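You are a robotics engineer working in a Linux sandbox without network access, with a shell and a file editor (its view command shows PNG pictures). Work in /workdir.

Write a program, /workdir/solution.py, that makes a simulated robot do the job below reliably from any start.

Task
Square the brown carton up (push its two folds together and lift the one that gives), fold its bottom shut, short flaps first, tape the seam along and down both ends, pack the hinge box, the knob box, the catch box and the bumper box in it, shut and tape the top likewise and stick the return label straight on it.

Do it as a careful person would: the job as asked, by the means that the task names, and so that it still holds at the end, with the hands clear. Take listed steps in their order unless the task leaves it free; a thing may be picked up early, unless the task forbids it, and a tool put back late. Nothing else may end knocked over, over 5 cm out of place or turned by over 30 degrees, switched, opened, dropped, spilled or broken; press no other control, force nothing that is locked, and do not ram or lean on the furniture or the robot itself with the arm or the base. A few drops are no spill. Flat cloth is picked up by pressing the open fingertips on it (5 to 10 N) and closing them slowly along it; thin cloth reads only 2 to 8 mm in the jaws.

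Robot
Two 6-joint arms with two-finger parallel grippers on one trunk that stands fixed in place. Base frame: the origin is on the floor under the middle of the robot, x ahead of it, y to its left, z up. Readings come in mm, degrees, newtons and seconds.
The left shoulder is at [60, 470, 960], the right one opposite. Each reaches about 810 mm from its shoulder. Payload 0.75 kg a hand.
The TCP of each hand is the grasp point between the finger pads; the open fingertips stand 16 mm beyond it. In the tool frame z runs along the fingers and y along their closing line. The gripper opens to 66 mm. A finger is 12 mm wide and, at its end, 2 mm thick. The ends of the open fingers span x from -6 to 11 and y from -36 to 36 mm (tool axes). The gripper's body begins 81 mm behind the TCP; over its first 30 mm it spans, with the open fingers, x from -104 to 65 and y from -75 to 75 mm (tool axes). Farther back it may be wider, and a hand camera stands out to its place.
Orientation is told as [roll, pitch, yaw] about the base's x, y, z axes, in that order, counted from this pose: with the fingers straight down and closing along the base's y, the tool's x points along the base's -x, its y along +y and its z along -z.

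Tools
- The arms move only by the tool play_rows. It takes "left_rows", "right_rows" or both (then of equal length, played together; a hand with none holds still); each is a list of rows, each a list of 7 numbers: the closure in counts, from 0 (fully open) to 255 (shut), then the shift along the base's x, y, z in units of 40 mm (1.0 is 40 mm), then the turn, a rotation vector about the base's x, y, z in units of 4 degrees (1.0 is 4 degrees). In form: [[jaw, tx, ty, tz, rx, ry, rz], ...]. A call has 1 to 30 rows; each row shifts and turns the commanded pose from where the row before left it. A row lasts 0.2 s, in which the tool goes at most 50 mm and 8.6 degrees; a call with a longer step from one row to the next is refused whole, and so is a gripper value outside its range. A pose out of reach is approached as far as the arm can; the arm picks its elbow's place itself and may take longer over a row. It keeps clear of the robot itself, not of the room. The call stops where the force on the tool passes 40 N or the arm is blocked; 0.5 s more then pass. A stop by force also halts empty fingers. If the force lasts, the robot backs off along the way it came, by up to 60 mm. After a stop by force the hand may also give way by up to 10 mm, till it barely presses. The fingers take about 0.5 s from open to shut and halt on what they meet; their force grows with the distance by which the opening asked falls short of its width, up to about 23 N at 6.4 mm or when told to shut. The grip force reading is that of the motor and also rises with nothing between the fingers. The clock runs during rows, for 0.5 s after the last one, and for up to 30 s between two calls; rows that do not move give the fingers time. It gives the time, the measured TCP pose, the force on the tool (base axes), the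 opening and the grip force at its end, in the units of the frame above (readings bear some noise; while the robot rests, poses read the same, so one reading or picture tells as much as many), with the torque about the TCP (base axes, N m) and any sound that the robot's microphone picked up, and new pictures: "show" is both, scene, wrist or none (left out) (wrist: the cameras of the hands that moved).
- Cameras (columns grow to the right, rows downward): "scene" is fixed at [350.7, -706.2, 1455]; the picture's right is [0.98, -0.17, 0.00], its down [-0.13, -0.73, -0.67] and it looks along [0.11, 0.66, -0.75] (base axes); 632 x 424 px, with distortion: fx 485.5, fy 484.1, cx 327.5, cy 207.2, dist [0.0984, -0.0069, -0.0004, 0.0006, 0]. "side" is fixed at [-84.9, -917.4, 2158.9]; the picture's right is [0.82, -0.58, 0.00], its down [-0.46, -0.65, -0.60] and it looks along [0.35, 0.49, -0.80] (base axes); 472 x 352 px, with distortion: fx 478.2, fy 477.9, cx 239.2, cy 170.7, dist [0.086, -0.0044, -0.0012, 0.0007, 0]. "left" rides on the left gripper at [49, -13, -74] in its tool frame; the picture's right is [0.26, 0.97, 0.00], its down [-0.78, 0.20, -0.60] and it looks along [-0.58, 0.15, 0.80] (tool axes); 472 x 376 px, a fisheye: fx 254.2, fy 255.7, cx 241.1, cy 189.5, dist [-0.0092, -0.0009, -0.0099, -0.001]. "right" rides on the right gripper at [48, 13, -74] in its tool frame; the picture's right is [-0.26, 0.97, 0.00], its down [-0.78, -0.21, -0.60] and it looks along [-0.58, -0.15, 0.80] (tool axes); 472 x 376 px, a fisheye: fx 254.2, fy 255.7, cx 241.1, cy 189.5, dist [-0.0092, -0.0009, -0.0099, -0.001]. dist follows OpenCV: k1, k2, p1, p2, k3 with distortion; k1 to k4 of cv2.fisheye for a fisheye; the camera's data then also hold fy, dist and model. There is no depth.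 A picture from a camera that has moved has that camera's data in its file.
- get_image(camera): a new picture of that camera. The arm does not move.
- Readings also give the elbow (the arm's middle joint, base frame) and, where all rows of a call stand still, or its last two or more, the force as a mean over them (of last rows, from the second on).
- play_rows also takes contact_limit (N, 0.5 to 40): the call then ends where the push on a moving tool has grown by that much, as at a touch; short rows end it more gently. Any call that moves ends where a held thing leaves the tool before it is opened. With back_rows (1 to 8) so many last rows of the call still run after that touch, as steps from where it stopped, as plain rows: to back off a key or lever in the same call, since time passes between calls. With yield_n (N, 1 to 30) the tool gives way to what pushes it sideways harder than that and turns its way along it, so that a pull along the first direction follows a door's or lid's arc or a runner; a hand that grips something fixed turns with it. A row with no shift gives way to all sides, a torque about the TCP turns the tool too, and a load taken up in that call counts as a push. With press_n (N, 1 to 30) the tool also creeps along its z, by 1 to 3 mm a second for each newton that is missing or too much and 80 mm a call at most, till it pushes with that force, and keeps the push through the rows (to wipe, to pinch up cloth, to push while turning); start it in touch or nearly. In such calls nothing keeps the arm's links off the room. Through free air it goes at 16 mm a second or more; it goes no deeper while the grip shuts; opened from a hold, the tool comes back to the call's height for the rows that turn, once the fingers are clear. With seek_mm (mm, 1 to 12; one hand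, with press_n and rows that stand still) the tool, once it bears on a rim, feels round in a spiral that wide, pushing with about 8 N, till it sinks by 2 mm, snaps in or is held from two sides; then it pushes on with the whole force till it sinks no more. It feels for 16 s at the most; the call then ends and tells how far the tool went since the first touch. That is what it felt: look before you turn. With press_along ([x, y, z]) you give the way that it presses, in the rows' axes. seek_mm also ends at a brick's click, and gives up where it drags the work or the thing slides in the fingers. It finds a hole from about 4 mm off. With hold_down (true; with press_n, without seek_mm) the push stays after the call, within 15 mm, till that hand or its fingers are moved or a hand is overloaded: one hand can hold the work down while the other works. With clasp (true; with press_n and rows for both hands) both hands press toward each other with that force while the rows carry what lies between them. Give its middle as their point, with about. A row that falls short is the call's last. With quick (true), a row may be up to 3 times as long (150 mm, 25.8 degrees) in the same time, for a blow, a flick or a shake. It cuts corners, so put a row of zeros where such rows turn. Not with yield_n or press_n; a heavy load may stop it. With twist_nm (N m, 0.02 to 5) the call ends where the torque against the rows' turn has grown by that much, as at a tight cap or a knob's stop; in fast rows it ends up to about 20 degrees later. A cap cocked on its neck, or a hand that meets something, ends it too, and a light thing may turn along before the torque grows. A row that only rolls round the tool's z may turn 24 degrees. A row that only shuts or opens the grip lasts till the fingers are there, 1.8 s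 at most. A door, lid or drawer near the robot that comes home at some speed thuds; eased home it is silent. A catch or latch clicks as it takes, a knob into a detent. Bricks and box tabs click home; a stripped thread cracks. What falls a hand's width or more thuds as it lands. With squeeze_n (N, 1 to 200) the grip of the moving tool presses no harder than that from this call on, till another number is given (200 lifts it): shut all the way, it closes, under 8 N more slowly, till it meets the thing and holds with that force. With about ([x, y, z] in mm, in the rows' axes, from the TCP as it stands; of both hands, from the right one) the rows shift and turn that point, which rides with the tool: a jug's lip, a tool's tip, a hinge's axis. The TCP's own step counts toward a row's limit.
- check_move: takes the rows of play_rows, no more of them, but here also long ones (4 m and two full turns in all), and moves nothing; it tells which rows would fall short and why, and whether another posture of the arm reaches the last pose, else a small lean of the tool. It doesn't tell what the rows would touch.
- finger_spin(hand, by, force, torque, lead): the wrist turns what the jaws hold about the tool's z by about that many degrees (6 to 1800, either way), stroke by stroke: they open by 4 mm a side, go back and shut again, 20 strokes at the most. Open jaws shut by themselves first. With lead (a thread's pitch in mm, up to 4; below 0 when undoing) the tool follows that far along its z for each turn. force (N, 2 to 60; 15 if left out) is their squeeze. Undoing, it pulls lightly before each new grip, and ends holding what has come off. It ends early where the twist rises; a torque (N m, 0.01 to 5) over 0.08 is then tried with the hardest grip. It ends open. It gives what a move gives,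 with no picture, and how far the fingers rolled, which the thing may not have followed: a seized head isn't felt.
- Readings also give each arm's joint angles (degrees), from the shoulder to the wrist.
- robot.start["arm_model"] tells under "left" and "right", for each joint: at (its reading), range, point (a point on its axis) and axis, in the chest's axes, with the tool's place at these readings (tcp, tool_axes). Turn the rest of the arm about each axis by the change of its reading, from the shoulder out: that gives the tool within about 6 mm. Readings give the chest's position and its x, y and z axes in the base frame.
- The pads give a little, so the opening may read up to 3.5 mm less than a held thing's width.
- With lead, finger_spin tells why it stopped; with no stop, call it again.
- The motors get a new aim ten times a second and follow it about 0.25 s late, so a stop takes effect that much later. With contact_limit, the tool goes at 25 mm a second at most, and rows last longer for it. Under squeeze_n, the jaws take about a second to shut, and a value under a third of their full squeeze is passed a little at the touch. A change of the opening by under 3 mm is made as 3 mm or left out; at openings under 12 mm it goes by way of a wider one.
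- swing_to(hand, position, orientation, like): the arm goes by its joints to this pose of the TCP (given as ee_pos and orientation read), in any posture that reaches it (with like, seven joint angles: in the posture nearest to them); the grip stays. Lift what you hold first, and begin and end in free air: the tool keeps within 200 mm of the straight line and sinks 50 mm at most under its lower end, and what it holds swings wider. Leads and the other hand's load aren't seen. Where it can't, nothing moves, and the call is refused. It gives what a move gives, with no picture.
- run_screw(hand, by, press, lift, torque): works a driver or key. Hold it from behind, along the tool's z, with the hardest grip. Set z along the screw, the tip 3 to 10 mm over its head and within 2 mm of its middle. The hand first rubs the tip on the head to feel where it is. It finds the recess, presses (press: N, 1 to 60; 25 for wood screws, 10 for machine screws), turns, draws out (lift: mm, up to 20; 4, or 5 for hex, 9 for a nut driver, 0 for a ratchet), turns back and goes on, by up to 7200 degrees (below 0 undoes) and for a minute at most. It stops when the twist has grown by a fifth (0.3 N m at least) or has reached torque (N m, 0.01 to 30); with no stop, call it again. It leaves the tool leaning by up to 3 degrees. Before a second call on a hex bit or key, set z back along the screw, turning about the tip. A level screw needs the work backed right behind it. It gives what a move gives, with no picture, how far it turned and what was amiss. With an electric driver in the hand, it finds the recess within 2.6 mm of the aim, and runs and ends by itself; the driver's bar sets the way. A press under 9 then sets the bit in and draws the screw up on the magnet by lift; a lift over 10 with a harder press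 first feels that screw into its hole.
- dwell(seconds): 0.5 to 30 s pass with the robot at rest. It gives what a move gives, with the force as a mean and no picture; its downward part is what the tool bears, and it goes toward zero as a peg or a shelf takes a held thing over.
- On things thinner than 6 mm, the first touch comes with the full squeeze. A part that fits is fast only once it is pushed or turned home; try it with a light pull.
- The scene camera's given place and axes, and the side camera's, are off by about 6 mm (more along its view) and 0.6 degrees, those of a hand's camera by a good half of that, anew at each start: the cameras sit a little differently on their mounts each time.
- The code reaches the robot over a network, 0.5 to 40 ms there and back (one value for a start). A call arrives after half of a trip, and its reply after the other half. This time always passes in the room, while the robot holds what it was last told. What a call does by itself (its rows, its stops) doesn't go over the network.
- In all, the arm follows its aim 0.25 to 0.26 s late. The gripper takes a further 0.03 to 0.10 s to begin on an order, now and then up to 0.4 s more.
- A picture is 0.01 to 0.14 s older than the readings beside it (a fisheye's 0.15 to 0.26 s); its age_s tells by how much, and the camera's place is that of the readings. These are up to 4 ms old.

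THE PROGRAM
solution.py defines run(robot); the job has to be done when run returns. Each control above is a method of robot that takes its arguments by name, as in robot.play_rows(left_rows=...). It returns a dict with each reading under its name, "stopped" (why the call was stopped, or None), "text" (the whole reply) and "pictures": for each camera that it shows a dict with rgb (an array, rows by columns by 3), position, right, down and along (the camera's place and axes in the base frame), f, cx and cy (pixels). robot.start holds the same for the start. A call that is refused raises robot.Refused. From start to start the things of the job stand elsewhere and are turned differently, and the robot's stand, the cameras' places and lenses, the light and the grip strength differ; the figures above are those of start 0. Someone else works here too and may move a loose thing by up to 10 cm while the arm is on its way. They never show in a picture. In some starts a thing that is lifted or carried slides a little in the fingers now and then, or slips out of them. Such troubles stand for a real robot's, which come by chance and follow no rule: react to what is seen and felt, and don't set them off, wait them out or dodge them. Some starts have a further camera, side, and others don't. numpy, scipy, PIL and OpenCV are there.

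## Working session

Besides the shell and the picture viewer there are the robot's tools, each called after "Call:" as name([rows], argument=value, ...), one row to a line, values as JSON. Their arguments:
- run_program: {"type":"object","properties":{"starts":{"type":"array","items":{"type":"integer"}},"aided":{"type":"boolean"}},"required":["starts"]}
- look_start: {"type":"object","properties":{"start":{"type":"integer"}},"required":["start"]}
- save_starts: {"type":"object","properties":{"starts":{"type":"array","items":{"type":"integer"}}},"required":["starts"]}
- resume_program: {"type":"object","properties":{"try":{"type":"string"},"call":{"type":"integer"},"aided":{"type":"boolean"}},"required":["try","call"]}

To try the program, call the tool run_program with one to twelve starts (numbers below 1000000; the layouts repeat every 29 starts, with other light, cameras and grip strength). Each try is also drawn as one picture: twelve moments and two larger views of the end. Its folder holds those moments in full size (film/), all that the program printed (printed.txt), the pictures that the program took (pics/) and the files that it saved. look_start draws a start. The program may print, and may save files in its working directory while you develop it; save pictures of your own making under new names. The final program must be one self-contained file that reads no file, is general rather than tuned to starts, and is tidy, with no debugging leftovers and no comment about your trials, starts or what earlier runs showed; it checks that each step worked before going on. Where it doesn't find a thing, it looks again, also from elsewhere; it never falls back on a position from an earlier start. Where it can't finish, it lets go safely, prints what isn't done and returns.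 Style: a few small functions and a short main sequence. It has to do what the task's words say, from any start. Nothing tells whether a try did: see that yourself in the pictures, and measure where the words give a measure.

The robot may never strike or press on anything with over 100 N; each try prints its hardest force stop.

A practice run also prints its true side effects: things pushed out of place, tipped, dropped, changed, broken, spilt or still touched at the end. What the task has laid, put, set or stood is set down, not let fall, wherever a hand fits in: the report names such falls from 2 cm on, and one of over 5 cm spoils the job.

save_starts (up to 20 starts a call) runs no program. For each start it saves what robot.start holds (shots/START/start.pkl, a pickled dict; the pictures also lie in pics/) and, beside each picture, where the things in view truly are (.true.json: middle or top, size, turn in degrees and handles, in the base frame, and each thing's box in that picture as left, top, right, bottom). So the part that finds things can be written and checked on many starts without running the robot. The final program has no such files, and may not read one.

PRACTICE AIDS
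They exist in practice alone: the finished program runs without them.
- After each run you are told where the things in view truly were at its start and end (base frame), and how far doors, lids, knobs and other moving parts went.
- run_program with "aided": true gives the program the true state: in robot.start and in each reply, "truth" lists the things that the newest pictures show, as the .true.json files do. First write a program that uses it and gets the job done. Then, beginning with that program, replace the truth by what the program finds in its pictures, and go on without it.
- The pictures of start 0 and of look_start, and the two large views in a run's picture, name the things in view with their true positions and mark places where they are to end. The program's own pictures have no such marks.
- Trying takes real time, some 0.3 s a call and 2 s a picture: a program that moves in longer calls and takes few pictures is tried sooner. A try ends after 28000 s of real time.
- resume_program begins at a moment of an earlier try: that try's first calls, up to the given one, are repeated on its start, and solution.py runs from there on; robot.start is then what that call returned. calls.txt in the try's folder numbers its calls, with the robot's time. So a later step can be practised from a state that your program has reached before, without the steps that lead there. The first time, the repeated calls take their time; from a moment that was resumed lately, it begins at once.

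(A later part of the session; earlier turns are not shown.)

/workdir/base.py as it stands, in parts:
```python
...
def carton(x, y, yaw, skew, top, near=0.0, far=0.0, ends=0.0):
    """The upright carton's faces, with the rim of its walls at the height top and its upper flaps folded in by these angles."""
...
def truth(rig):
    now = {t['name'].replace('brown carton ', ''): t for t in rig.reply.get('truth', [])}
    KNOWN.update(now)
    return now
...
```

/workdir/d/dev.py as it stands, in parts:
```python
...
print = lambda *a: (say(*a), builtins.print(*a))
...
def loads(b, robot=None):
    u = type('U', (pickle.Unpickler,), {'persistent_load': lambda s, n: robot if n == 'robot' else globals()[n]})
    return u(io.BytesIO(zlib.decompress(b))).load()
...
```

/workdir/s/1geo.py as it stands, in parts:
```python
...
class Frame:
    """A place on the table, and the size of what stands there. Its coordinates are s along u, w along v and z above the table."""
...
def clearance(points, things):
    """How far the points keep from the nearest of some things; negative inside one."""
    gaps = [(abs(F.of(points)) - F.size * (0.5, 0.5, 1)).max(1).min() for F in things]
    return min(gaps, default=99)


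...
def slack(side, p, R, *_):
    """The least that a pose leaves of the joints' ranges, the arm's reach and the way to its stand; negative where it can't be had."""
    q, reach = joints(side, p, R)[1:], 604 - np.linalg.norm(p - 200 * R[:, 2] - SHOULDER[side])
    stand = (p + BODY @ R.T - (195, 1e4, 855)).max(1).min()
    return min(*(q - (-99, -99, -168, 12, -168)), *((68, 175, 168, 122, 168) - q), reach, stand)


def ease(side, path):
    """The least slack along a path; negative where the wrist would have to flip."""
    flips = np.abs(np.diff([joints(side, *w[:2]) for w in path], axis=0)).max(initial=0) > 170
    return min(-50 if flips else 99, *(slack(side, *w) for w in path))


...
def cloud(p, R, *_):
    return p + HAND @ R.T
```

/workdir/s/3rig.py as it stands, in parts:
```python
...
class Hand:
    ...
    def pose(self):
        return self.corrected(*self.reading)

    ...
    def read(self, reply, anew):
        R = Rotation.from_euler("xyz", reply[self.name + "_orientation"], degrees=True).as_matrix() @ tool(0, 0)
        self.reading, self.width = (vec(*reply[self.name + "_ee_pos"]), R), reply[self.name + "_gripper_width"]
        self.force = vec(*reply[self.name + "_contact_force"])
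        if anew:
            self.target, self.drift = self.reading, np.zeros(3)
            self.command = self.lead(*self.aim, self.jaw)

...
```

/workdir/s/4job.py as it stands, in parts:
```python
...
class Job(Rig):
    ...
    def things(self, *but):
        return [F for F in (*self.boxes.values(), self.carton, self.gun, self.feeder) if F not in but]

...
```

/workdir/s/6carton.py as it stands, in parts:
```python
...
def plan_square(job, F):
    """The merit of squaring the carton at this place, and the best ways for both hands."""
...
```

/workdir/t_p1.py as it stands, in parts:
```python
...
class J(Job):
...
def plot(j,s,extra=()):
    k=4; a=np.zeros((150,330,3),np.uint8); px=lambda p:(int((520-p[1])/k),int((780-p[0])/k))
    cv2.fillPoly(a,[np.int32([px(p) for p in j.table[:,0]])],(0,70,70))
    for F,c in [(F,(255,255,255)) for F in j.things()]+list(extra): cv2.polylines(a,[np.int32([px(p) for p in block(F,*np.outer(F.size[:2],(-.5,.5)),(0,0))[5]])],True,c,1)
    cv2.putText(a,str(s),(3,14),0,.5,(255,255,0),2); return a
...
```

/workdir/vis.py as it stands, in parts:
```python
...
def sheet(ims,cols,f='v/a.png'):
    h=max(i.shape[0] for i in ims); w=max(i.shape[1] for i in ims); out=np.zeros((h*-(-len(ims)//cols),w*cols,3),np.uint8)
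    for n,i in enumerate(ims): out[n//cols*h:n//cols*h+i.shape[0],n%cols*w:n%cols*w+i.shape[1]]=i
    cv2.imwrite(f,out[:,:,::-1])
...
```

```bash
cd /workdir; cat d/dev.py d/hooks.py mk.sh last.sh; cat e/a3.py; cat vis.py t_p1.py t_p2.py
```

```text
# ================================================================ dev only
import builtins, json, pickle, io, base64, zlib, time, sys
np.set_printoptions(precision=0, suppress=True, linewidth=200)
def say(*a):
    with open('log.txt', 'a') as f: builtins.print(*a, file=f)
print = lambda *a: (say(*a), builtins.print(*a))
def fm(v, d=0): return ','.join(f'{x:.{d}f}' for x in v)
CALLS, NOW, KNOWN, LAST, RESUME = [0], {}, {}, {}, None
def take_truth(r):
    if 'truth' in r:
        NOW.clear(); NOW.update({t['name'].replace('brown carton ', ''): t for t in r['truth']}); KNOWN.update(NOW)
class Spy:
    def __init__(s, robot): s._r = robot; s.start = robot.start; s.Refused = robot.Refused; take_truth(robot.start)
    def __getattr__(s, n):
        f = getattr(s._r, n)
        def g(**k):
            r = f(**k); CALLS[0] += 1; take_truth(r); LAST.update(r)
            fr = sys._getframe(1); where = []
            while fr and len(where) < 3:
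                c = fr.f_code
                if c.co_filename == g.__code__.co_filename and c.co_name not in ('move', 'look', '<listcomp>', 'w', 'fly', 'shift', 'grip', 'wait', '<lambda>'): where.append(f'{c.co_name}:{fr.f_lineno - c.co_firstlineno}')
                fr = fr.f_back
            if r.get('stopped'): say(f'  #{CALLS[0]} STOP', where[:2], str(r['stopped'])[:130])
            extra = {key: str(r[key])[:200] for key in r if not key.startswith(('left_', 'right_', 'chest', 'left joints', 'right joints', 'stop')) and key not in ('taken', 'text', 'time_s', 'truth', 'pictures')}
            if extra: say(f'  #{CALLS[0]}', where[0], extra)
            if 'out of reach' in r.get('text', '') and n == 'play_rows': say('  REACH', where[:2], r['left_joint angles'], r['right_joint angles'])
            rig = LAST.get('rig')
            with open('truth.jsonl', 'a') as fh:
                fh.write(json.dumps({'call': CALLS[0], 'fn': n, 'where': where, 'cam': k.get('camera'), 'hands': [a[0] for a in k if a.endswith('_rows')], 'stopped': r.get('stopped'), 'heard': r.get('heard'), 'truth': r.get('truth'),
                    **({'cal': rig.calibration.errors[:2, 6:].tolist(), 'target': [h.target[0].tolist() for h in rig.hands]} if rig else {}),
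                    **{a: r[a] for a in r if a.endswith(('ee_pos', 'orientation', 'angles', 'force', 'width', 'torque', 'time_s'))}}) + '\n')
            return r
        return g
class Pk(pickle.Pickler):
    def persistent_id(s, o):
        if isinstance(o, Spy): return 'robot'
        if isinstance(o, type) and globals().get(o.__name__) is o and o.__module__ == Frame.__module__: return o.__name__
def dumps(o):
    b = io.BytesIO(); Pk(b, 4).dump(o); return zlib.compress(b.getvalue(), 1)
def loads(b, robot=None):
    u = type('U', (pickle.Unpickler,), {'persistent_load': lambda s, n: robot if n == 'robot' else globals()[n]})
    return u(io.BytesIO(zlib.decompress(b))).load()
View.__getstate__ = lambda s: {k: v for k, v in s.__dict__.items() if k != 'rgb'}
View.__setstate__ = lambda s, d: (s.__dict__.update(d), setattr(s, 'rgb', np.float32(d['data']['rgb'])))[0]
def mark(rig, tag):
    first, rig.first = rig.first, []
    open(f'ck_{CALLS[0]}.bin', 'wb').write(dumps((rig, CALLS[0], KNOWN))); rig.first = first
    say(f'[{tag}] #{CALLS[0]} t={LAST.get("time_s", 0):.0f}', state())
def state(T=None):
    T = NOW if T is None else T; s = ''
    for n in sorted(T):
        t = T[n]
        if 'now' in t and abs(t['now']) > 1.5 and n != 'back wall' and not (n == 'right wall' and 'left wall' in T): s += ' ' + ''.join(w[0] for w in n.replace('back', 'K').split()) + f"={t['now']:.0f}"
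    for n in ('brown carton', 'inside'):
        if n in T: t = T[n]; s += f" {n[-6:]}:{fm(t.get('centre', t.get('top')))} y{t['yaw']:.0f}" + (f" t{t['tilt']}" if t.get('tilt') else '')
    return s
def begin(robot):
    spy = Spy(robot)
    if RESUME:
        rig, CALLS[0], known = loads(base64.b64decode(RESUME), spy); KNOWN.update({**known, **NOW})
    else: rig = globals().get('Job', Rig)(spy)
    LAST['rig'] = rig
    return rig
def watch(*names):
    for name in names:
        def wrapper(f, name=name):
            def w(rig, *a, **k):
                try: return f(rig, *a, **k)
                except Failed as e: say('  FAILED', name, e); raise
                finally: mark(rig, name + ''.join(' ' + x for x in a if isinstance(x, str)))
            return w
        if name in globals(): globals()[name] = wrapper(globals()[name])
def _flat():
    t = KNOWN['back wall']; u = unit(np.cross(UP, t['axis'])); u *= -np.sign(u[1]); c = vec(*t['centre']) - 75 * u
    return vec(*c[:2], bearing(u))
def _obj(n):
    t = KNOWN.get(n); return t and vec(*t.get('centre', t.get('top'))[:2], t['yaw'])
FINDS = [0]
_find = find
def find(*a, **k):
    f = _find(*a, **k); LAST['fit'] = f
    return f
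def hook_find(name, truth):
    if name not in globals(): return
    f = globals()[name]
    def w(*a, **k):
        FINDS[0] += 1; blob = dumps((name, a, k, NOW)); r = f(*a, **k); fit = LAST['fit']
        open(f'find_{CALLS[0]}_{FINDS[0]}.bin', 'wb').write(blob)
        try: t = truth(*a)
        except Exception: t = None
        F = r[0] if isinstance(r, tuple) else r
        d = None if t is None or F is None else F.pose - t
        if d is not None: d[2] = wrap(d[2], 0, 180)
        if F is None or d is None or name not in QUIET or abs(d).max() > 9 or fit.share < 0.8:
            say(f'  #{CALLS[0]}_{FINDS[0]}', name[5:], a[0] if isinstance(a[0], str) else '', F and fm(F.pose), 'err', d is not None and fm(d), '%.2f/%d' % (fit.share, fit.agreed), fm(fit.values[3:]))
        return r
    globals()[name] = w
QUIET = {'find_box', 'find_gun'}
hook_find('find_flat', lambda *a: _flat())
hook_find('find_box', lambda n, *a: _obj(n + ' box'))
hook_find('find_gun', lambda *a: _obj('blue tape gun'))
hook_find('find_feeder', lambda *a: Frame(*_obj('return label')).moved(0, 26).pose)
def tell(job, tag, F=None, hands='lr'):
    s = f'   {tag} #{CALLS[0]}'
    for h in job.hands:
        if h.name[0] in hands:
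            o = (lambda p: F.of(p)) if F else (lambda p: p); z = o(np.zeros(3))
            s += f' {h.name[0]}: tip {fm(o(h.tip()))} e {fm(o(h.pose[0] - h.aim[0]) - z)} F {fm(o(h.force) - z)} w{h.width:.0f} |'
    say(s, state())
def boxes(tag=''):
    say('   ', tag, *[f"{n[0]}:{fm(t['centre'])} y{t['yaw']:.0f}" + (f" t{t['tilt']}" if t['tilt'] else '') for n in BOXES for t in [NOW.get(n + ' box')] if t])
_pick = pick_box
def pick_box(job, hand, name, *a):
    r = _pick(job, hand, name, *a); t = NOW.get(name + ' box')
    say(f'  #{CALLS[0]} pick', hand.name[0], name, r, 'w%.1f' % hand.width, t and ('in tool', fm((vec(*t['centre']) - hand.pose[0]) @ hand.pose[1]), 't', t['tilt'])); return r
watch('survey', 'carry', 'draw_nearer', 'make_room')
#!/bin/bash
# mk.sh e/X.py [try call]   (try: 068 or 068_start6)
cd /workdir; cat s/[0-9]*.py d/dev.py d/hooks.py "$1" > solution.py
if [ -n "$2" ]; then echo "RESUME = '$(base64 -w0 $(ls runs/$2*/ck_$3.bin | head -1))'" >> solution.py; fi
python3 -m py_compile solution.py
#!/bin/bash
# last.sh [n]: show the n last runs
cd /workdir; i=0; for D in $(ls -d runs/* | tail -${1:-1}); do i=$((i+1)); echo "== $D $(date +%T)"; [ -f $D/log.txt ] && cut -c1-${W:-190} $D/log.txt; grep -A12 Traceback $D/printed.txt | tail -8 | cut -c1-200; ln -sfn /workdir/$D/pics /workdir/P;  ln -sfn /workdir/$D/pics /workdir/P$i; done
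def run(robot):
    job = begin(robot); job.park(job.left); R = job.right
    def see():
        job.fly({R: gaze(job.carton.c, 360, bearing(job.carton.c - SHOULDER['right']), 10)}); job.carton = find_flat(job.look('right', 'scene'), job.carton); say('   true', fm(_flat()))
    F = job.carton; say(fm(_flat()))
    drag(job, F.at(-75, 0, 9), vec(40, 100, 0), 5); see(); F = job.carton
    drag(job, F.at(-165, 0, 9), vec(60, 20, 0), 5); see(); F = job.carton
    for f in (4, 1):
        W = lambda z, a: at_tip(F.at(-40, 0, z), tool(30 + a, 0), OPEN)
        job.fly({R: W(45, 0)}, 110); job.move({R: [W(9,0)]+[pushing('right',W(9, a),-f*UP) for a in (0,-25)]}, speed=60, spin=15); tell(job, 'tw', F, 'r'); job.move({R: [W(9,-25),W(45, -25)]}); see(); F = job.carton
    mark(job, 'end')
import glob,json,pickle,time
exec(''.join(open(f).read() for f in sorted(glob.glob('/workdir/s/[0-8]*.py'))))
from geo import loadpic,start
from geo import truth as shot_truth
np.set_printoptions(precision=1,suppress=True,linewidth=200)
CAM={'left':vec(49,-13,-74),'right':vec(48,13,-74)}
CAX={'left':np.array([[.26,.97,0],[-.78,.2,-.6],[-.58,.15,.8]]),'right':np.array([[-.26,.97,0],[-.78,-.21,-.6],[-.58,-.15,.8]])}
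def as_view(n,c,cal):
    c={k:(np.array(x) if isinstance(x,list) else x) for k,x in c.items()}; read=None
    if n in CAM:
        U,_,Vt=np.linalg.svd(np.array([c[k] for k in ('right','down','along')]).T@CAX[n]); R=U@Vt; read=(c['position']-R@CAM[n],R)
    return View(n,c,cal,read)
def load(f,cal): return as_view(f[:-4].split('_')[-1],loadpic(f),cal)
COL=np.uint8([(0,128,128),(30,30,30),(170,120,70),(255,120,0),(255,255,0),(255,0,0),(0,0,255),(0,200,0),(100,130,30),(255,255,255)])
def draw(v,faces,errors=None,paint=False,k=1.5,crop=None):
    im=cv2.resize(COL[v.paint] if paint else np.uint8(v.rgb),None,fx=k,fy=k,interpolation=cv2.INTER_NEAREST if paint else cv2.INTER_CUBIC)
    if faces is not None:
        px=v.pixels(rim(faces),errors).reshape(-1,2)
        for p in px:
            if abs(p).max()<2000: cv2.circle(im,(int((p[0]+.5)*k),int((p[1]+.5)*k)),1 if k>1.2 else 0,(255,0,255),-1)
        if crop:
            c=np.clip(np.median(px,0)*k-crop/2,0,np.maximum(vec(*im.shape[1::-1])-crop,0)).astype(int); im=im[c[1]:c[1]+crop,c[0]:c[0]+crop]
    return im
def sheet(ims,cols,f='v/a.png'):
    h=max(i.shape[0] for i in ims); w=max(i.shape[1] for i in ims); out=np.zeros((h*-(-len(ims)//cols),w*cols,3),np.uint8)
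    for n,i in enumerate(ims): out[n//cols*h:n//cols*h+i.shape[0],n%cols*w:n%cols*w+i.shape[1]]=i
    cv2.imwrite(f,out[:,:,::-1])
def true_flat(T):
    t=T['brown carton back wall']; u=unit(np.cross(UP,t['axis'])); u*=-np.sign(u[1]); c=vec(*t['centre'])-75*u; return vec(*c[:2],bearing(u))
_p=print
exec(open('/workdir/d/dev.py').read()); print=_p; say=_p
np.set_printoptions(precision=1,suppress=True,linewidth=200)
def survey_data(s,run='068'):
    V,K=loads(open(f'/workdir/runs/{run}_start{s}/views.bin','rb').read()); return V,{**shot_truth(s),**K}
from vis import *
class J(Job):
    def __init__(s): s.calibration=Calibration(); s.left,s.right=s.hands=Hand('left',None),Hand('right',None)
def fake(s):
    j=J(); T=shot_truth(s); V=[as_view(n,c,j.calibration) for n,c in start(s)['pictures'].items()]
    j.carton=Frame(*true_flat(T),(372,254,13)); j.boxes={}
    for n in BOXES:
        t=T.get(n+' box')
        if t: j.boxes[n]=Frame(*t['centre'][:2],t['yaw'],BOXES[n])
    t=T.get('return label'); j.feeder=Frame(*t['centre'][:2],t['yaw']).moved(0,26,(120,122,75)) if t else Frame(700,300,0)
    f=find(lying_gun,['blue'],(500,-560,15),[v for v in V if not v.read],260,range(-72,73,12)); j.gun=Frame(*f.values,(307,125,58))
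    j.table=find_table(V+V); return j
def plot(j,s,extra=()):
    k=4; a=np.zeros((150,330,3),np.uint8); px=lambda p:(int((520-p[1])/k),int((780-p[0])/k))
    cv2.fillPoly(a,[np.int32([px(p) for p in j.table[:,0]])],(0,70,70))
    for F,c in [(F,(255,255,255)) for F in j.things()]+list(extra): cv2.polylines(a,[np.int32([px(p) for p in block(F,*np.outer(F.size[:2],(-.5,.5)),(0,0))[5]])],True,c,1)
    cv2.putText(a,str(s),(3,14),0,.5,(255,255,0),2); return a
if __name__=='__main__':
  ims=[]; JS={}
  for s in range(29):
    j=fake(s); old=[(F,(255,0,0)) for F in j.boxes.values()]; out=[]; t=time.time()
    for _ in range(6):
        names=[n for n,b in j.boxes.items() if b.footprint()[:,1].min()<125]
        if not names: break
        P={n:plan_carry(j,j.left,n,free_places(j,n)) for n in names}; n=max(names,key=lambda n:P[n][0]+.02*j.boxes[n].c[1]); p=P[n]
        if slack('left',*p[2])<3:
            q=plan_carry(j,j.right,n,free_places(j,n,False)); th=j.things(j.boxes[n]); out.append('(L%d) RIGHT %s %d,%d/%d,%d'%(slack('left',*p[2]),n[0],slack('right',*q[2]),clearance(cloud(*q[2]),th),slack('right',*q[3]),clearance(cloud(*q[3]),th))); j.boxes[n]=q[1]; old.append((q[1],(0,255,0))); p=plan_carry(j,j.left,n,free_places(j,n))
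        th=j.things(j.boxes[n]); out.append('%s %d,%d/%d,%d'%(n[0],slack('left',*p[2]),clearance(cloud(*p[2]),th),slack('left',*p[3]),clearance(cloud(*p[3]),th))); j.boxes[n]=p[1]
    print(s,len(j.boxes),'%.0fs'%(time.time()-t),*out,sep=' | '); ims.append(plot(j,s,old)); JS[s]=j.__dict__
  sheet(ims,5); open('v/jobs.bin','wb').write(dumps(JS))
from t_p1 import *
JS=loads(open('v/jobs.bin','rb').read()); ims=[]
R=tool(0,43,90)@turn((0,1,0),20); print(R[:,2])
for s in range(29):
    j=J(); j.__dict__.update(JS[s]); t=time.time(); m0=plan_square(j,j.carton)[0]; by=best_shift(j); F=Frame(*(j.carton.pose+by),j.carton.size); m,l,r=plan_square(j,F); th=j.things(j.carton)
    print(s,'%.0fs'%(time.time()-t),'%.0f'%m0,by[:2],F.pose.round(),'%.0f'%m,'L %d %d'%(slack('left',*l),clearance(cloud(*l),th)),'R %d %d'%(ease('right',r),clearance(cloud(*r[0]),th)))
    ims.append(plot(j,s,[(F,(0,255,0))]))
sheet(ims,5)
```

```bash
cd /workdir; cat src/lib.py
```

```text
def pick(side,point,az,tilt):
    c=[(abs(q[5]),r) for r in (90,-90) for q in [joints(side,low_finger(point,tool(az,tilt,r))[0],tool(az,tilt,r))] if q is not None]
    return tool(az,tilt,min(c)[1])
def rise(rig,h,z):
    rig.shift(h,(z-h.aim[2])*UP,speed=40)
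    for k in range(4):
        if abs(h.p[2]-z)<1: break
        rig.shift(h,np.clip(z-h.p[2],-4,4)*UP,speed=40)
def square(rig, lean):
    L,R=rig.left,rig.right
    c,u,v=flat_frame(truth(rig)); au=bearing(u); lf=c-185*u; W=-62
    P=lambda s,w,z: lf+s*u+w*v+z*UP
    S=lambda p: ((p-lf)@np.array([u,v,UP]).T).round(1).tolist()
    RL=tool(au+90,43,90); RL=turn(RL[:,1],lean)@RL
    if RL[:,2]@u<0: RL=turn(RL[:,1],-2*lean)@RL
    RR=pick('right',P(385,W,0),au+180-20,40)
    print(joints('left',at_tip(P(125,-137,0),RL)[0],RL))
    rig.swing(R,*low_finger(P(386,W,120),RR)); rig.swing(L,*at_tip(P(125,-137,120),RL))
    rig.move(left=at_tip(P(125,-137,22),RL,SHUT),right=low_finger(P(386,W,15),RR)); L.trim(); R.trim()
    rig.move(left=at_tip(P(125,-137,15),RL),right=low_finger(P(386,W,8),RR))
    feel(rig,L,-UP,33,3); feel(rig,R,-UP,30,3); print(S(tip(L)),S(ltip(R)))
    z=R.p[2]; rise(rig,R,z+2); height=6.5
    z0=L.p[2]; rise(rig,L,z0+height)
    for k in range(3):
        rig.shift(L,(-113-(tip(L)-lf)@v)/(3-k)*v+0.7*(z0+height-L.p[2])*UP,speed=40); print('in',S(tip(L)),round(L.p[2]-z0,1))
    rig.shift(L,(-height-2)*UP,speed=30); print('pressed',S(tip(L)),round(L.p[2]-z0,1)); log(rig,'','l')
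    c,u,v=flat_frame(truth(rig)); lf=c-185*u
    for k in range(3):
        rig.shift(R,(360-(ltip(R)-lf)@u)/(3-k)*u+0.7*(z+2-R.p[2])*UP,speed=40)
    arc=lambda a,r=142: low_finger(P(218+r*np.cos(np.radians(a)),W,2+r*np.sin(np.radians(a))),RR)
    rig.move(right=[arc(12),arc(25)],speed=50); log(rig,'25')
    if truth(rig).get('left wall',{}).get('now',20)<8: return False
    rig.move(right=[arc(a) for a in range(30,136,7)],speed=100); log(rig,'135')
    rig.note(rig.robot.dwell(seconds=12)); log(rig,'held')
    rig.move(right=[low_finger(P(200,W,165),RR),low_finger(P(300,W,175),RR)]); log(rig,'off')
    rig.go(L,[(L.aim+15*UP-10*v,L.aim_R),(L.aim-25*v+110*UP,L.aim_R)]); log(rig,'free')
    return True

def body(rig):
    """middle of the walls; u (to the right); w (from bottom to top)"""
    T=truth(rig); K=KNOWN
    if 'left wall' in T and 'right wall' in T:
        a,b=vec(*T['left wall']['centre']),vec(*T['right wall']['centre']); return (a+b)/2,unit(b-a)
    t=T['inside']; u=heading(t['yaw'])
    return vec(*t['top']), u*-np.sign(u[1])

def stand_path(A,B,beta,th0,du,end=76):
    def at(F,w,z,th,back=0,jaw=SHUT):
        H=turn(-F.u,th); R=axes(H@heading(F.yaw+90+beta),H@UP)
        if R[:,0]@F.u<0: R=R@turn(UP,180)
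        return (F.at(du,w,z)-back*R[:,2],R,jaw)
    mix=lambda k: Frame(*(A.c+k*(B.c-A.c))[:2],A.yaw+k*(B.yaw-A.yaw))
    return [at(A,-112,160,th0,55,OPEN),at(A,-112,160,th0,0,OPEN),at(A,-110,180,th0),at(A,-98,210,th0+5),at(A,-75,250,th0+18),at(mix(.15),-45,295,60),
            at(mix(.55),-20,305,68),at(B,-8,305,end),at(B,-8,279,end),at(B,28,262,end),at(B,66,236,end)]
def stand_plan(A,B):
    return max((min(ease('right',stand_path(A,B,b,t,5)),15)-0.2*abs(t-25)-0.1*abs(b-10),b,t) for b in (-20,-10,0,10,20) for t in (20,30,40))
def stand_up(rig,A,B):
    R=rig.right; s,b,t=stand_plan(A,B); way=stand_path(A,B,b,t,5); print('stand',s,b,t)
    rig.move(right=flight(R,way[0],TABLE+175),speed=200,spin=42); R.trim()
    rig.move(right=way[1],speed=80); log(rig,'at flap','r')
    rig.move(right=way[2],speed=40,rest=2); log(rig,'pinched','r')
    rig.move(right=way[3:8],speed=110); log(rig,'hanging','r')
    rig.move(right=way[8:],speed=70); log(rig,'down','r')
    rig.grip(R,128); rig.shift(R,-55*R.aim_R[:,2]); log(rig,'off','r')
def upright(rig):
    T=truth(rig); K=KNOWN
    for a,b,s in (('left wall','right wall',0),('left top flap','right top flap',0)):
        if a in T and b in T:
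            a,b=vec(*T[a]['centre']),vec(*T[b]['centre']); c=(a+b)/2; u=b-a; u[2]=0; return vec(*c[:2],TABLE),unit(u)*-np.sign(u[1])
    t=T['inside']; u=heading(t['yaw'])
    return vec(*t['top'][:2],TABLE), u*-np.sign(u[1])
def on_flap(hinge,inward,a,r,off=5):
    a=np.radians(a); return hinge+r*(UP*np.cos(a)+inward*np.sin(a))+off*(UP*np.sin(a)-inward*np.cos(a))
def high_finger(point,R,*jaw):
    return low_finger(point,R,-33.0,*jaw)
def standing(rig):
    T=truth(rig)
    if 'inside' not in T and 'brown carton' not in T: snap(rig,'left'); T=truth(rig)
    if 'inside' not in T and 'brown carton' not in T: snap(rig,'scene'); T=truth(rig)
    t=T.get('inside') or T['brown carton']; yaw=wrap(t['yaw']+45,180)-45
    if 'inside' in T: return Frame(*t['top'][:2],yaw)
    print('no inside',t); K=KNOWN['inside']; c=vec(*t['centre']); v=heading(yaw+90); c=c+v*75*np.sign((vec(*K['top'])-c)@v)
    return Frame(*c[:2],yaw)
def jaw_for(width): return int(round(255*(1-width/66)))
def short_flaps(rig,F,z,hold=10,tilt=20):
    L,R=rig.left,rig.right; sg={L:-1,R:1}
    Rs={h:pick(h.name,F.at(sg[h]*110,0,z),F.yaw+90+90*sg[h],tilt) for h in (L,R)}
    W=lambda h,d,up,w=66: low_finger(F.at(sg[h]*(109-d),0,z+up),Rs[h],-w/2,jaw_for(w))
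    both=lambda ws: dict(left=[W(L,*w) for w in ws],right=[W(R,*w) for w in ws])
    rig.move(left=flight(L,W(L,-35,55),TABLE+z+100),right=flight(R,W(R,-35,55),TABLE+z+100),speed=200,spin=42); L.trim(); R.trim()
    rig.move(**both([(-3,55),(16,52),(37,41),(48,20),(49,3),(45,-15),(40,-35,62)]),speed=70); log(rig,'over')
    rig.move(**both([(35,-45,50),(28,-48,37),(21,-48,24)]),speed=40,squeeze_n=6,rest=3); log(rig,'pinched')
    rig.note(rig.robot.dwell(seconds=hold)); log(rig,'held')
    rig.move(**both([(38,-35),(42,-15),(42,5),(22,38),(-35,60)]),speed=100,squeeze_n=200); log(rig,'off')
def long_flaps(rig,F,z,hold=7):
    L,R=rig.left,rig.right; sg={L:1,R:-1}
    Rs={L:tool(F.yaw-45,45),R:tool(F.yaw+90,42)}
    W=lambda h,d,up: at_tip(F.at(0,sg[h]*(76-d),z+up),Rs[h],SHUT)
    both=lambda l,r: dict(left=[W(L,*w) for w in l],right=[W(R,*w) for w in r])
    def tell(tag):
        G=standing(rig) if z>150 else upright_frame(rig); T=truth(rig); a=lambda n:T.get(n+' bottom flap' if z>150 else n+' top flap',{}).get('now')
        print(tag,'L',fm(G.of(tip(L))),fm(F.of(L.p)-F.of(L.aim)),'R',fm(G.of(tip(R))),fm(F.of(R.p)-F.of(R.aim)),'F',fm(F.of(F.c+L.force)),fm(F.of(F.c+R.force)),'carton',fm(F.of(G.c)),round(G.yaw-F.yaw),a('back'),a('front'),a('left'),a('right'),T.get('brown carton',{}).get('tilt'))
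    rig.move(left=flight(L,W(L,-30,95),TABLE+z+95),right=flight(R,W(R,-30,95),TABLE+z+95),speed=200,spin=42)
    rig.move(**both([(-25,-3)],[(-20,62)]),speed=100); L.trim(); R.trim()
    rig.move(**both([(-4,-3),(22,-3),(14,-3)],[(-4,62),(16,61),(42,54)]),speed=50); tell('near')
    rig.move(**both([(-22,-3),(-22,62),(-10,62),(-4,62)],[(10,62),(-20,50),(-20,-3),(-4,-3)]),speed=100); tell('swap')
    for d in (45,55,65,75):
        rig.move(**both([(d,58)],[(-4,-3)]),speed=50); tell(d)
        if F.of(tip(L))[1]<76-28: break
    rig.move(**both([(40,56),(40,56),(40,56),(52,48),(52,25),(48,-4)],[(-20,-3),(-20,62),(15,62),(44,48),(48,25),(48,-4)]),speed=80); tell('shut')
    rig.note(rig.robot.dwell(seconds=hold)); tell('held')
    rig.move(**both([(45,35),(15,85)],[(45,35),(15,85)]),speed=100); tell('off')
def hold_flaps(rig,F,z,at=-15,tilt=45):
    L=rig.left; W=lambda az,h: at_tip(F.at(at,0,z+h),tool(F.yaw-az,tilt),OPEN)
    print([joints('left',*W(*w)[:2]) for w in ((35,70),(60,0))])
    rig.move(left=W(35,70),rest=2); L.trim()
    rig.move(left=[W(35,30),W(58,0),W(58,-8)],speed=60); log(rig,'holding')
def take_gun(rig,at=-95):
    R=rig.right; g=MEMO['gun']; a=g[3]; ex,ey=heading(a),heading(a+90)
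    h=vec(*g[:3])+at*ex-17*ey; RR=tool(a,8)
    rig.move(right=flight(R,(h+70*UP,RR,OPEN),TABLE+200),speed=200,spin=42); R.trim()
    rig.move(right=(h+2*UP,RR),speed=80); rig.grip(R,SHUT); log(rig,'gun','r')
    rig.move(right=[(h+120*UP+30*ex,RR),(h+300*UP,RR)],speed=120)
    RR=tool(45,45)
    rig.move(right=(vec(400,-420,1150),RR),spin=30)
    rig.move(right=(R.aim,RR),squeeze_n=6,rest=12); rig.move(right=(R.aim,RR),squeeze_n=200,rest=5)
def gun_axes(t,phi):
    p=np.radians(phi); x=-UP*np.cos(p)-t*np.sin(p); y=-t*np.cos(p)+UP*np.sin(p)
    return np.column_stack([x,y,np.cross(x,y)])
class Gun:
    def __init__(s,rig,hand): s.rig,s.hand=rig,hand; s.see()
    def see(s):
        g=gun_true(s.rig,s.hand)
        if g: s.r,s.G=s.hand.R.T@(g[0]-s.hand.p),s.hand.R.T@g[1]
        return g
    def way(s,p,G):
        R=G@s.G.T; return (p-R@s.r,R)
    def tell(s,tag,F):
        c,u=F.c,F.u
        g=gun_true(s.rig,s.hand); B=np.array([u,np.cross(UP,u),UP]); h=s.hand
        if g: x=B@g[1][:,0]; z=B@g[1][:,2]; print('   roller',fm(B@(g[0]-c)),'fwd %.0f side %.0f yaw %.0f'%(np.degrees(np.arctan2(-x[0],-x[2])),np.degrees(np.arcsin(z[2])),np.degrees(np.arctan2(-z[0],z[1]))),'| read',fm(B@(h.p+h.R@s.r-c)),'aim',fm(B@(h.aim+h.aim_R@s.r-c)),'F',fm(B@h.force))
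        log(s.rig,tag,'')
        for n,t in truth(s.rig).items():
            if 'tape' in n and 'gun' not in n: print('   ',t)

def tape(rig,F,Z):
    L,R=rig.left,rig.right; MEMO['gy']=-np.sign(R.R[:,1]@F.u); snap(rig,'left'); gun=Gun(rig,R); gun.tell('hang',F)
    P=lambda s,z,phi,w=0: gun.way(F.at(s,w,Z+z),gun_axes(F.u,phi))
    rig.move(right=[P(-60,30,0,-190),P(-165,20,0,-150),P(-165,-20,0)],speed=150,show='scene'); R.trim(); gun.see() or (snap(rig,'left'),gun.see()); gun.tell('hover',F)
    rig.move(right=[P(-140,-58,0),P(-106,-58,0)],speed=60,show='scene'); gun.tell('wall',F)
    rig.move(right=[P(-106,-5,0)],speed=50,show='scene'); gun.tell('up',F)
    rig.move(right=[P(-106,10,2),P(-92,5,4),P(-70,2,6)],speed=40,show='scene'); gun.tell('top',F)
    A=lambda az,w,z,jaw: at_tip(F.at(-15,w,Z+z),tool(F.yaw-az,45),jaw)
    rig.move(left=[A(58,0,15,OPEN),A(58,55,20,SHUT),A(58,55,-10,SHUT)],speed=70); log(rig,'aside','l')
    rig.move(right=[P(10,2,14),P(95,2,28)],speed=60,show='scene'); gun.tell('along',F)
    rig.move(right=[P(108,1,38),P(112,-6,45),P(102,-20,48)],speed=40,spin=20,show='scene'); gun.tell('corner',F)
    rig.move(right=[P(100,-60,48)],speed=40,show='scene'); gun.tell('down',F)
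    rig.move(right=[P(104,-64,30)],speed=40,spin=20,show='scene'); gun.tell('cut',F)
    rig.move(right=[P(160,-50,25),P(170,20,10,-60),P(170,30,0,-200)],speed=120,show='scene'); gun.tell('off',F)
    rig.move(left=at_tip(F.at(-150,60,Z+90),tool(F.yaw-25,40),OPEN),show='both')
def rolling(gun,F,Z):
    def P(s,z,phi,along=0,down=0,w=0):
        G=gun_axes(F.u,phi); at=F.at(s,w,Z+z); p,R=gun.way(at,G)
        T=(np.cross(at-p,along*F.u-down*UP)+np.cross(G@vec(125,22,0),3.5*UP))@F.v/1000
        return (p+4.5*along*F.u-2.0*down*UP,turn(F.v,9*T)@R)
    return P
def put_gun(rig,at=-95):
    R=rig.right; g=MEMO['gun']; a=g[3]; ex,ey=heading(a),heading(a+90)
    h=vec(*g[:3])+at*ex-17*ey; toe=h+245*ex
    arc=lambda th,tilt,dz=0: (toe-245*(np.cos(np.radians(th))*ex-np.sin(np.radians(th))*UP)+(dz-29*np.sin(np.radians(th))**2)*UP,tool(a,tilt))
    rig.move(right=[arc(75,45,70),arc(68,68,40)],speed=100,spin=25); R.trim(); gunpose(rig)
    rig.move(right=[arc(62,66),arc(50,55),arc(35,42),arc(20,28),arc(8,16),arc(0,10,1)],speed=90,spin=25,show='scene'); gunpose(rig)
    rig.grip(R,OPEN); rig.shift(R,90*UP); snap(rig,'right'); gunpose(rig)
def lay_down(rig,F,to):
    L,R=rig.left,rig.right; RL,RR=tool(F.yaw-10,36),tool(F.yaw+150,50)
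    def both(*ws): return dict(left=[at_tip(F.at(-111-a,w,z),RL,SHUT) for a,b,w,z in ws],right=[at_tip(F.at(111+b,w,z),RR,SHUT) for a,b,w,z in ws])
    a=both((35,35,-45,200))
    rig.move(left=flight(L,a['left'][0],TABLE+200),right=flight(R,a['right'][0],TABLE+200),speed=200,spin=42)
    rig.move(**both((22,22,-45,130))); L.trim(); R.trim()
    rig.move(**both((-3,0,-45,130),(-3,-28,-45,130)),speed=50); log(rig,'clasped')
    rig.move(**both((-3,-28,-30,165),(-3,-28,0,190),(-3,-28,to,195)),speed=60,show='scene'); log(rig,'lifted')
    rig.move(**both((-3,-28,to,120)),speed=60,show='scene'); log(rig,'laid')
    rig.move(**both((5,5,to,120),(30,30,to,130),(40,40,to,220)),speed=80); log(rig,'free')
def stand_path(A,B,beta,th0,du,end=76,far=238):
    def at(F,w,z,th,back=0,jaw=SHUT):
        H=turn(-F.u,th); R=axes(H@heading(F.yaw+90+beta),H@UP)
        if R[:,0]@F.u<0: R=R@turn(UP,180)
        return (F.at(du,w,z)-back*R[:,2],R,jaw)
    mix=lambda k: Frame(*(A.c+k*(B.c-A.c))[:2],A.yaw+k*(B.yaw-A.yaw)); d=np.hypot(far,150)
    return [at(A,-112,160,th0,55,OPEN),at(A,-112,160,th0,0,OPEN),at(A,-110,180,th0),at(A,-98,210,th0+5),at(A,-75,min(250,d+10),th0+18),at(mix(.15),-45,d+14,60),
            at(mix(.55),-20,d+24,68),at(B,-8,d+24,end),at(B,-8,d-2,end),at(B,28,(d+far)/2+2,end),at(B,66,far-2,end)]
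def stand_plan(A,B,far):
    return max((min(ease('right',stand_path(A,B,b,t,5,far=far)),15)-0.2*abs(t-25)-0.1*abs(b-10),b,t) for b in (-20,-10,0,10,20) for t in (20,30,40))
def stand_up(rig,A,B,far=238):
    R=rig.right; s,b,t=stand_plan(A,B,far); way=stand_path(A,B,b,t,5,far=far); print('stand',s,b,t)
    rig.move(right=flight(R,way[0],TABLE+175),speed=200,spin=42); R.trim()
    rig.move(right=way[1],speed=80); log(rig,'at flap','r')
    rig.move(right=way[2],speed=40,rest=2); log(rig,'pinched','r')
    rig.move(right=way[3:8],speed=110,show='scene'); log(rig,'hanging','r')
    rig.move(right=way[8:],speed=70); log(rig,'down','r')
    rig.grip(R,128); rig.shift(R,-55*R.aim_R[:,2],show='scene'); log(rig,'off','r')
def upright_frame(rig):
    for cam in (None,'scene','right','left'):
        if cam: snap(rig,cam)
        T=truth(rig)
        for a,b in (('left wall','right wall'),('left top flap','right top flap')):
            if a in T and b in T and max(abs(T[a]['now']),abs(T[b]['now']))<(2 if 'flap' in a else 200):
                a,b=vec(*T[a]['centre']),vec(*T[b]['centre']); return Frame(*((a+b)/2)[:2],wrap(bearing(b-a)+45,180)-45)
        if 'brown carton' in T and 'back wall' in T:
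            a,b=vec(*T['brown carton']['centre']),vec(*T['back wall']['centre']); return Frame(*((a+b)/2)[:2],wrap(T['brown carton']['yaw']+45,180)-45)
def flaps(rig,tag,F=None):
    T=truth(rig); t=T.get('inside'); print(tag,'#',CALLS[0],{n:T.get(n+' top flap',{}).get('now') for n in ('left','right','back','front')},t and (fm(t['top']),t['yaw']),T.get('brown carton',{}).get('tilt'),*([h.name[0]+' '+fm(F.of(tip(h)))+' F '+fm(F.of(F.c+h.force)) for h in (rig.left,rig.right)] if F else []))
def spread(rig,F,z=103,hold=8):
    L,R=rig.left,rig.right; sg={L:1,R:-1}
    Rs={L:tool(F.yaw-45,40),R:tool(F.yaw+90,22)}
    W=lambda h,w,up: at_tip(F.at(0,sg[h]*w,z+up),Rs[h],SHUT)
    both=lambda *ws: dict(left=[W(L,*w) for w in ws],right=[W(R,*w) for w in ws])
    rig.move(left=flight(L,W(L,50,100),TABLE+z+100),right=flight(R,W(R,50,100),TABLE+z+100),speed=200,spin=42); L.trim(); R.trim()
    rig.move(**both((52,62),(75,52)),speed=60,show='wrist'); flaps(rig,'touch',F)
    rig.move(**both((100,40),(122,20)),speed=50,show='both'); flaps(rig,'out',F)
    rig.note(rig.robot.dwell(seconds=hold))
    rig.move(**both((105,60),(85,110)),speed=100,show='both'); flaps(rig,'off',F)
def hold_wall(rig,F,z=103,s=0):
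    R=rig.right; RR=pick('right',F.at(s,-74,z),F.yaw+90,4)
    rig.move(right=flight(R,(F.at(s,-79,z+110),RR,OPEN),TABLE+z+100),speed=200,spin=42); R.trim()
    rig.move(right=(F.at(s,-74,z+9),RR),speed=100); rig.grip(R,SHUT)
def free_wall(rig):
    R=rig.right; rig.grip(R,128); rig.shift(R,-105*R.aim_R[:,2])
def bend_out(rig,F,z=103,hold=6):
    L=rig.left; W=lambda w,up,a: at_tip(F.at(0,w,z+up),turn(F.u,-a)@tool(F.yaw,32),SHUT)
    print([slack('left',*W(*w)[:2]) for w in ((52,100,10),(52,60,10),(105,48,20),(130,10,25))])
    rig.move(left=flight(L,W(52,100,10),TABLE+z+100),speed=200,spin=42); L.trim()
    hold_wall(rig,F,z); flaps(rig,'pinched',F)
    rig.move(left=[W(52,62,10),W(80,58,10)],speed=60,show='wrist'); flaps(rig,'touch',F)
    rig.move(left=[W(112,44,18),W(132,18,25),W(135,0,25)],speed=50,show='both'); flaps(rig,'out',F)
    rig.note(rig.robot.dwell(seconds=hold))
    rig.move(left=[W(120,40,25),W(95,110,20)],speed=100,show='both'); flaps(rig,'off',F)
def bend_back(rig,F,z=103):
    L=rig.left; W=lambda w,up,a: at_tip(F.at(0,w,z+up),turn(F.u,-a)@tool(F.yaw,32),SHUT)
    rig.move(left=[W(160,90,10),W(160,30,10)],speed=100)
    for w,up in ((115,45),(85,55),(65,58),(45,58)):
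        rig.move(left=[W(w,up,10)],speed=50,show='both',rest=8); flaps(rig,'in',F)
        rig.move(left=[W(w+40,up-5,10)],speed=80,show='both'); flaps(rig,'  rest',F)
SIZE={'hinge':(92,50,30),'knob':(78,52,40),'catch':(70,44,28),'bumper':(60,40,24)}
def boxpose(rig,n):
    truth(rig); t=KNOWN[n+' box']; return vec(*t['centre']),t['yaw']
def hold_pose(n,c,az,tilt,off=0,lean=0,floor=0):
    R=turn(heading(az),lean)@tool(az,tilt); return at_tip(vec(*c[:2],TABLE+floor+SIZE[n][2]-17)+(off+5*np.sin(np.radians(tilt))/0.35)*heading(az),R)
def back(w,d,*jaw): return (w[0]-d*unit(w[1][:,2]-UP),w[1],*jaw)
def tellbox(rig,n,tag,F=None):
    t=truth(rig).get(n+' box'); print('  ',tag,'#',CALLS[0],n,t and (fm(F.of(vec(*t['centre']))) if F else fm(t['centre']),round(wrap(t['yaw']-(F.yaw+90 if F else 0),180)),t['tilt']),'w %.1f %.1f'%(rig.left.width,rig.right.width))
def grab(rig,h,n,w):
    rig.move(**{h.name:flight(h,(w[0]+190*UP,w[1],OPEN),TABLE+195)+[(w[0]+60*UP,w[1])]},speed=200,spin=42); h.trim()
    rig.go(h,w,speed=80); rig.grip(h,SHUT); rig.go(h,(w[0]+80*UP,w[1]),speed=120,show='wrist'); tellbox(rig,n,'lifted')
def transfer(rig,n,spot,yaw):
    L=rig.left; c,a=boxpose(rig,n)
    best=max((min(slack('left',*hold_pose(n,c,a+f,t,0,l)),slack('left',*hold_pose(n,spot,yaw+g,t,0,l)),20)-0.3*abs(t)-abs(l)-0.02*abs(wrap(a+f-yaw-g))-0.02*abs(wrap(a+f+45)),f,g,t,l) for f in (0,180) for g in (0,180) for t in (0,12,24,36) for l in (0,-12,12))
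    _,f,g,t,l=best; print('transfer',n,best)
    grab(rig,L,n,hold_pose(n,c,a+f,t,0,l)); w=hold_pose(n,spot,yaw+g,t,0,l)
    rig.move(left=flight(L,back(w,70),TABLE+110),speed=200,spin=42); L.trim()
    rig.move(left=back(w,-2),speed=80); rig.grip(L,OPEN); rig.move(left=back(w,90),show='wrist'); tellbox(rig,n,'set')
    rig.move(left=flight(L,(vec(370,340,950),tool(-30,10)),TABLE+130),speed=250,spin=42)
def pack(rig,n,s,push=None):
    R=rig.right; c,a=boxpose(rig,n); a=wrap(a-60,180)+60; off={'hinge':18,'knob':16,'catch':9,'bumper':6}[n]
    grab(rig,R,n,hold_pose(n,c,a,24,off))
    rig.move(right=(R.aim+(TABLE+250-R.aim[2])*UP,R.aim_R))
    F=upright_frame(rig); W=lambda s,up=0: hold_pose(n,F.at(s,31-off,0),F.yaw+90,20,off,0,7.5+up)
    rig.move(right=W(s[0],190),show='wrist'); R.trim(); tellbox(rig,n,'over',F)
    t=truth(rig).get(n+' box'); d=F.of(vec(*t['centre']))-vec(s[0],31-off,190+7.5+SIZE[n][2]/2) if t else vec(0,0,0)
    F=Frame(*F.at(-d[0],-d[1],0)[:2],F.yaw)
    rig.move(right=[W(s[0],100-d[2]),W(s[0],30-d[2])],speed=100,show='wrist'); tellbox(rig,n,'in',F); flaps(rig,'  ',F)
    rig.move(right=[W(s[0],2-d[2]),W(s[-1],2-d[2]),W(s[-1],-2-d[2])],speed=50,show='wrist'); tellbox(rig,n,'down',F)
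    rig.grip(R,jaw_for(SIZE[n][1]+10)); rig.move(right=W(s[-1],30-d[2]),speed=80,show='wrist'); tellbox(rig,n,'free',F)
    if push:
        g=np.sign(push); P=lambda s,z,lean: at_tip(F.at(s,27,z-d[2]),turn(F.v,-g*lean)@tool(F.yaw+90,19),SHUT)
        rig.grip(R,SHUT)
        rig.move(right=[P(-g*8,52,0),P(-g*8,17,5),P(g*25,17,20),P(push,17,25)],speed=70,show='wrist'); tellbox(rig,n,'pushed',F); flaps(rig,'  ',F)
        rig.move(right=[P(g*20,25,15),P(0,60,0)],speed=100)
    rig.move(right=W(0,190),show='wrist'); tellbox(rig,n,'out',F); flaps(rig,'  ',F)
    rig.move(right=(vec(380,-200,1010),tool(40,20)),speed=200)
```

```bash
cd /workdir; grep -l press_n exp/* e/* src/* ; grep -n -A16 "^def feel" src/core.py src/lib*.py | head -40; ls runs | tail -8; cat runs/073*/log.txt; python3 - <<'E'
import json,glob
for l in open(glob.glob('runs/073*/truth.jsonl')[0]):
    d=json.loads(l)
    if d['fn']=='play_rows': print(d['call'],d['where'][:1],d['hands'],d['right_ee_pos'],d['right_contact_force'],d['left_ee_pos'],d['left_contact_force'])
E
```

```text
exp/e1.py
068_start25
068_start5
068_start8
069_start16
070_start16
071_start16
072_start16
073_start16
391,-384,-68
  #80_1 flat  437,-290,-71 err 6,4,1 0.94/488 
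   true 431,-294,-71
  #85_2 flat  438,-289,-71 err 7,4,-0 0.96/514 
   true 431,-293,-71
   tw #87 r: tip -39,1,9 e 1,4,4 F -0,6,8 w66 |  lw=2 carton:400,-224,742 y-73 inside:357,-238,818 y-73
  #91_3 flat  429,-292,-73 err 7,4,-0 0.94/477 
   true 422,-296,-73
   tw #93 r: tip -39,2,9 e 1,3,1 F 0,2,5 w66 |  lw=2 carton:391,-227,742 y-74 inside:348,-239,818 y-74
  #97_4 flat  419,-294,-74 err 8,5,-0 0.94/482 
   true 411,-299,-74
[end] #97 t=206  lw=2 carton:391,-227,742 y-74 inside:348,-239,818 y-74
75 ['park:3'] ['l'] [334.8, -382.0, 1019.6] [0.7, -0.1, -0.4] [333.2, 290.3, 1024.5] [4.7, -2.9, 1.7]
76 ['drag:6'] ['r'] [368.6, -313.7, 804.0] [1.5, -0.3, 1.8] [332.9, 290.5, 1024.3] [3.5, -2.1, 0.4]
77 ['drag:7'] ['r'] [409.2, -215.6, 801.5] [0.3, 0.0, -4.7] [332.7, 290.6, 1024.2] [3.8, -1.0, 0.8]
78 ['see:1'] ['r'] [302.7, -406.3, 999.6] [4.9, 1.4, 1.1] [332.4, 290.8, 1024.5] [2.1, -2.4, 1.3]
81 ['drag:6'] ['r'] [383.2, -137.6, 804.0] [0.3, -1.0, 2.4] [332.3, 290.9, 1024.5] [2.8, -1.8, 0.9]
82 ['drag:7'] ['r'] [444.9, -119.7, 803.0] [0.8, 1.5, -3.3] [332.2, 290.9, 1024.6] [2.7, -1.5, -0.2]
83 ['see:1'] ['r'] [349.9, -334.2, 1002.7] [4.5, 2.5, 2.1] [332.1, 291.0, 1024.7] [2.1, -1.6, -0.4]
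86 ['run:9'] ['r'] [423.1, -254.3, 803.9] [1.4, 0.7, 1.6] [332.0, 291.0, 1024.8] [1.0, -1.8, 0.1]
87 ['run:9'] ['r'] [425.0, -255.9, 768.4] [5.3, 1.9, 8.1] [332.0, 291.0, 1024.9] [1.2, -1.0, -0.5]
88 ['run:9'] ['r'] [425.0, -253.5, 805.5] [-1.1, 0.5, -3.7] [332.0, 291.1, 1025.0] [0.8, -0.8, -0.3]
89 ['see:1'] ['r'] [350.2, -331.1, 1002.7] [4.5, 1.8, 0.8] [332.0, 291.2, 1024.8] [1.3, -1.0, -0.5]
92 ['run:9'] ['r'] [414.5, -257.4, 804.8] [-0.1, 1.2, 1.8] [332.0, 291.2, 1024.9] [0.7, -1.4, 0.0]
93 ['run:9'] ['r'] [417.1, -258.7, 768.3] [1.7, 0.3, 5.1] [332.0, 291.2, 1025.0] [1.3, 0.2, -0.2]
94 ['run:9'] ['r'] [416.3, -257.2, 803.5] [-0.6, 0.3, -3.3] [332.0, 291.2, 1025.0] [0.0, -0.3, 0.6]
95 ['see:1'] ['r'] [340.3, -334.6, 1001.7] [4.2, 2.9, 1.4] [332.0, 291.2, 1025.1] [0.9, -0.8, 0.7]
```

```bash
cd /workdir; cat > t_p3.py <<'E'
from t_p1 import *
JS=loads(open('v/jobs.bin','rb').read()); ims=[]
for s in range(29):
    j=J(); j.__dict__.update(JS[s]); t=time.time(); m0=plan_square(j,j.carton)[0]
    C=[Frame(x,y,a,j.carton.size) for x in range(400,521,30) for y in range(-300,-59,30) for a in (-92,-102,-112)]
    F=max(C,key=lambda F:min(plan_square(j,F)[0],22)-0.01*np.linalg.norm(F.pose-(450,-170,-100))); m,l,r=plan_square(j,F); th=j.things(j.carton)
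    print(s,'%.0fs'%(time.time()-t),j.carton.pose.round(),'%.0f'%m0,F.pose.round(),'%.0f'%m,'L %d %d'%(slack('left',*l),clearance(cloud(*l),th)),'R %d %d'%(ease('right',r),clearance(cloud(*r[0]),th)))
    ims.append(plot(j,s,[(F,(0,255,0))]))
sheet(ims,5)
E
python3 t_p3.py
```

```text
0 3s [ 447. -214.  -74.] -78 [ 430. -180. -112.] 5 L 9 94 R 9 41
1 3s [ 450. -210.  -90.] -44 [ 430. -180. -112.] 5 L 9 58 R 9 37
2 3s [ 396. -295.  -95.] -114 [ 430. -180. -112.] 5 L 9 99 R 9 92
3 3s [ 450. -210.  -90.] -44 [ 430. -180. -112.] 5 L 9 61 R 9 38
4 3s [ 434. -275.  -81.] -89 [ 430. -180. -112.] 5 L 9 54 R 9 77
5 3s [ 443. -361.  -83.] -166 [ 460. -240. -112.] 3 L 7 119 R 7 108
6 3s [ 507. -151.  -80.] -16 [ 430.  -60. -112.] 5 L 9 6 R 4 178
7 3s [ 395. -258.  -93.] -127 [ 430. -180. -112.] 5 L 9 66 R 9 87
8 3s [ 406. -219.  -65.] -159 [ 430. -180. -112.] 5 L 9 60 R 9 62
9 3s [ 416. -340. -114.] -21 [ 430. -180. -112.] 5 L 9 80 R 9 159
10 3s [ 488. -318.  -77.] -154 [ 430. -180. -112.] 5 L 9 52 R 9 173
11 3s [ 502. -251.  -96.] -4 [ 430. -180. -112.] 5 L 9 95 R 9 40
12 3s [ 460. -223. -108.] 13 [ 430. -180. -112.] 5 L 9 67 R 9 81
13 3s [ 520. -295.  -89.] -52 [ 430. -180. -112.] 5 L 9 54 R 9 36
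14 3s [452. -82. -95.] -30 [ 430. -150. -112.] 5 L 9 58 R 8 19
15 3s [ 441. -106.  -80.] -70 [ 430. -180. -112.] 5 L 9 54 R -1 16
16 3s [ 391. -384.  -68.] -350 [ 460. -270. -112.] 3 L 5 100 R 16 91
17 3s [ 412. -184.  -67.] -141 [ 430. -180. -112.] 5 L 9 99 R 9 31
18 3s [ 445. -190.  -70.] -78 [ 430. -180. -112.] 5 L 9 95 R 9 23
19 3s [ 499. -230.  -54.] -214 [ 430. -180. -112.] 5 L 9 95 R 9 70
20 3s [ 500. -210.  -90.] 5 [ 430. -180. -112.] 5 L 9 54 R 9 49
21 3s [ 431. -225.  -78.] -91 [ 430. -180. -112.] 5 L 9 86 R 9 57
22 3s [ 340. -113.  -74.] -224 [ 430.  -90. -112.] 5 L 9 10 R 7 21
23 3s [ 494. -185.  -88.] -4 [ 430. -180. -112.] 5 L 9 61 R -1 19
24 3s [ 497. -178.  -62.] -74 [ 430. -180. -112.] 5 L 9 96 R 9 23
25 3s [ 515. -246. -103.] -32 [ 430. -180. -112.] 0 L 9 61 R 9 26
26 3s [ 408. -300.  -70.] -161 [ 430. -180. -112.] 5 L 9 64 R 9 87
27 3s [ 468. -125.  -80.] -43 [ 430. -180. -112.] 5 L 9 99 R 9 23
28 3s [ 471. -313.  -86.] -62 [ 430. -180. -112.] 5 L 9 43 R 9 121
```

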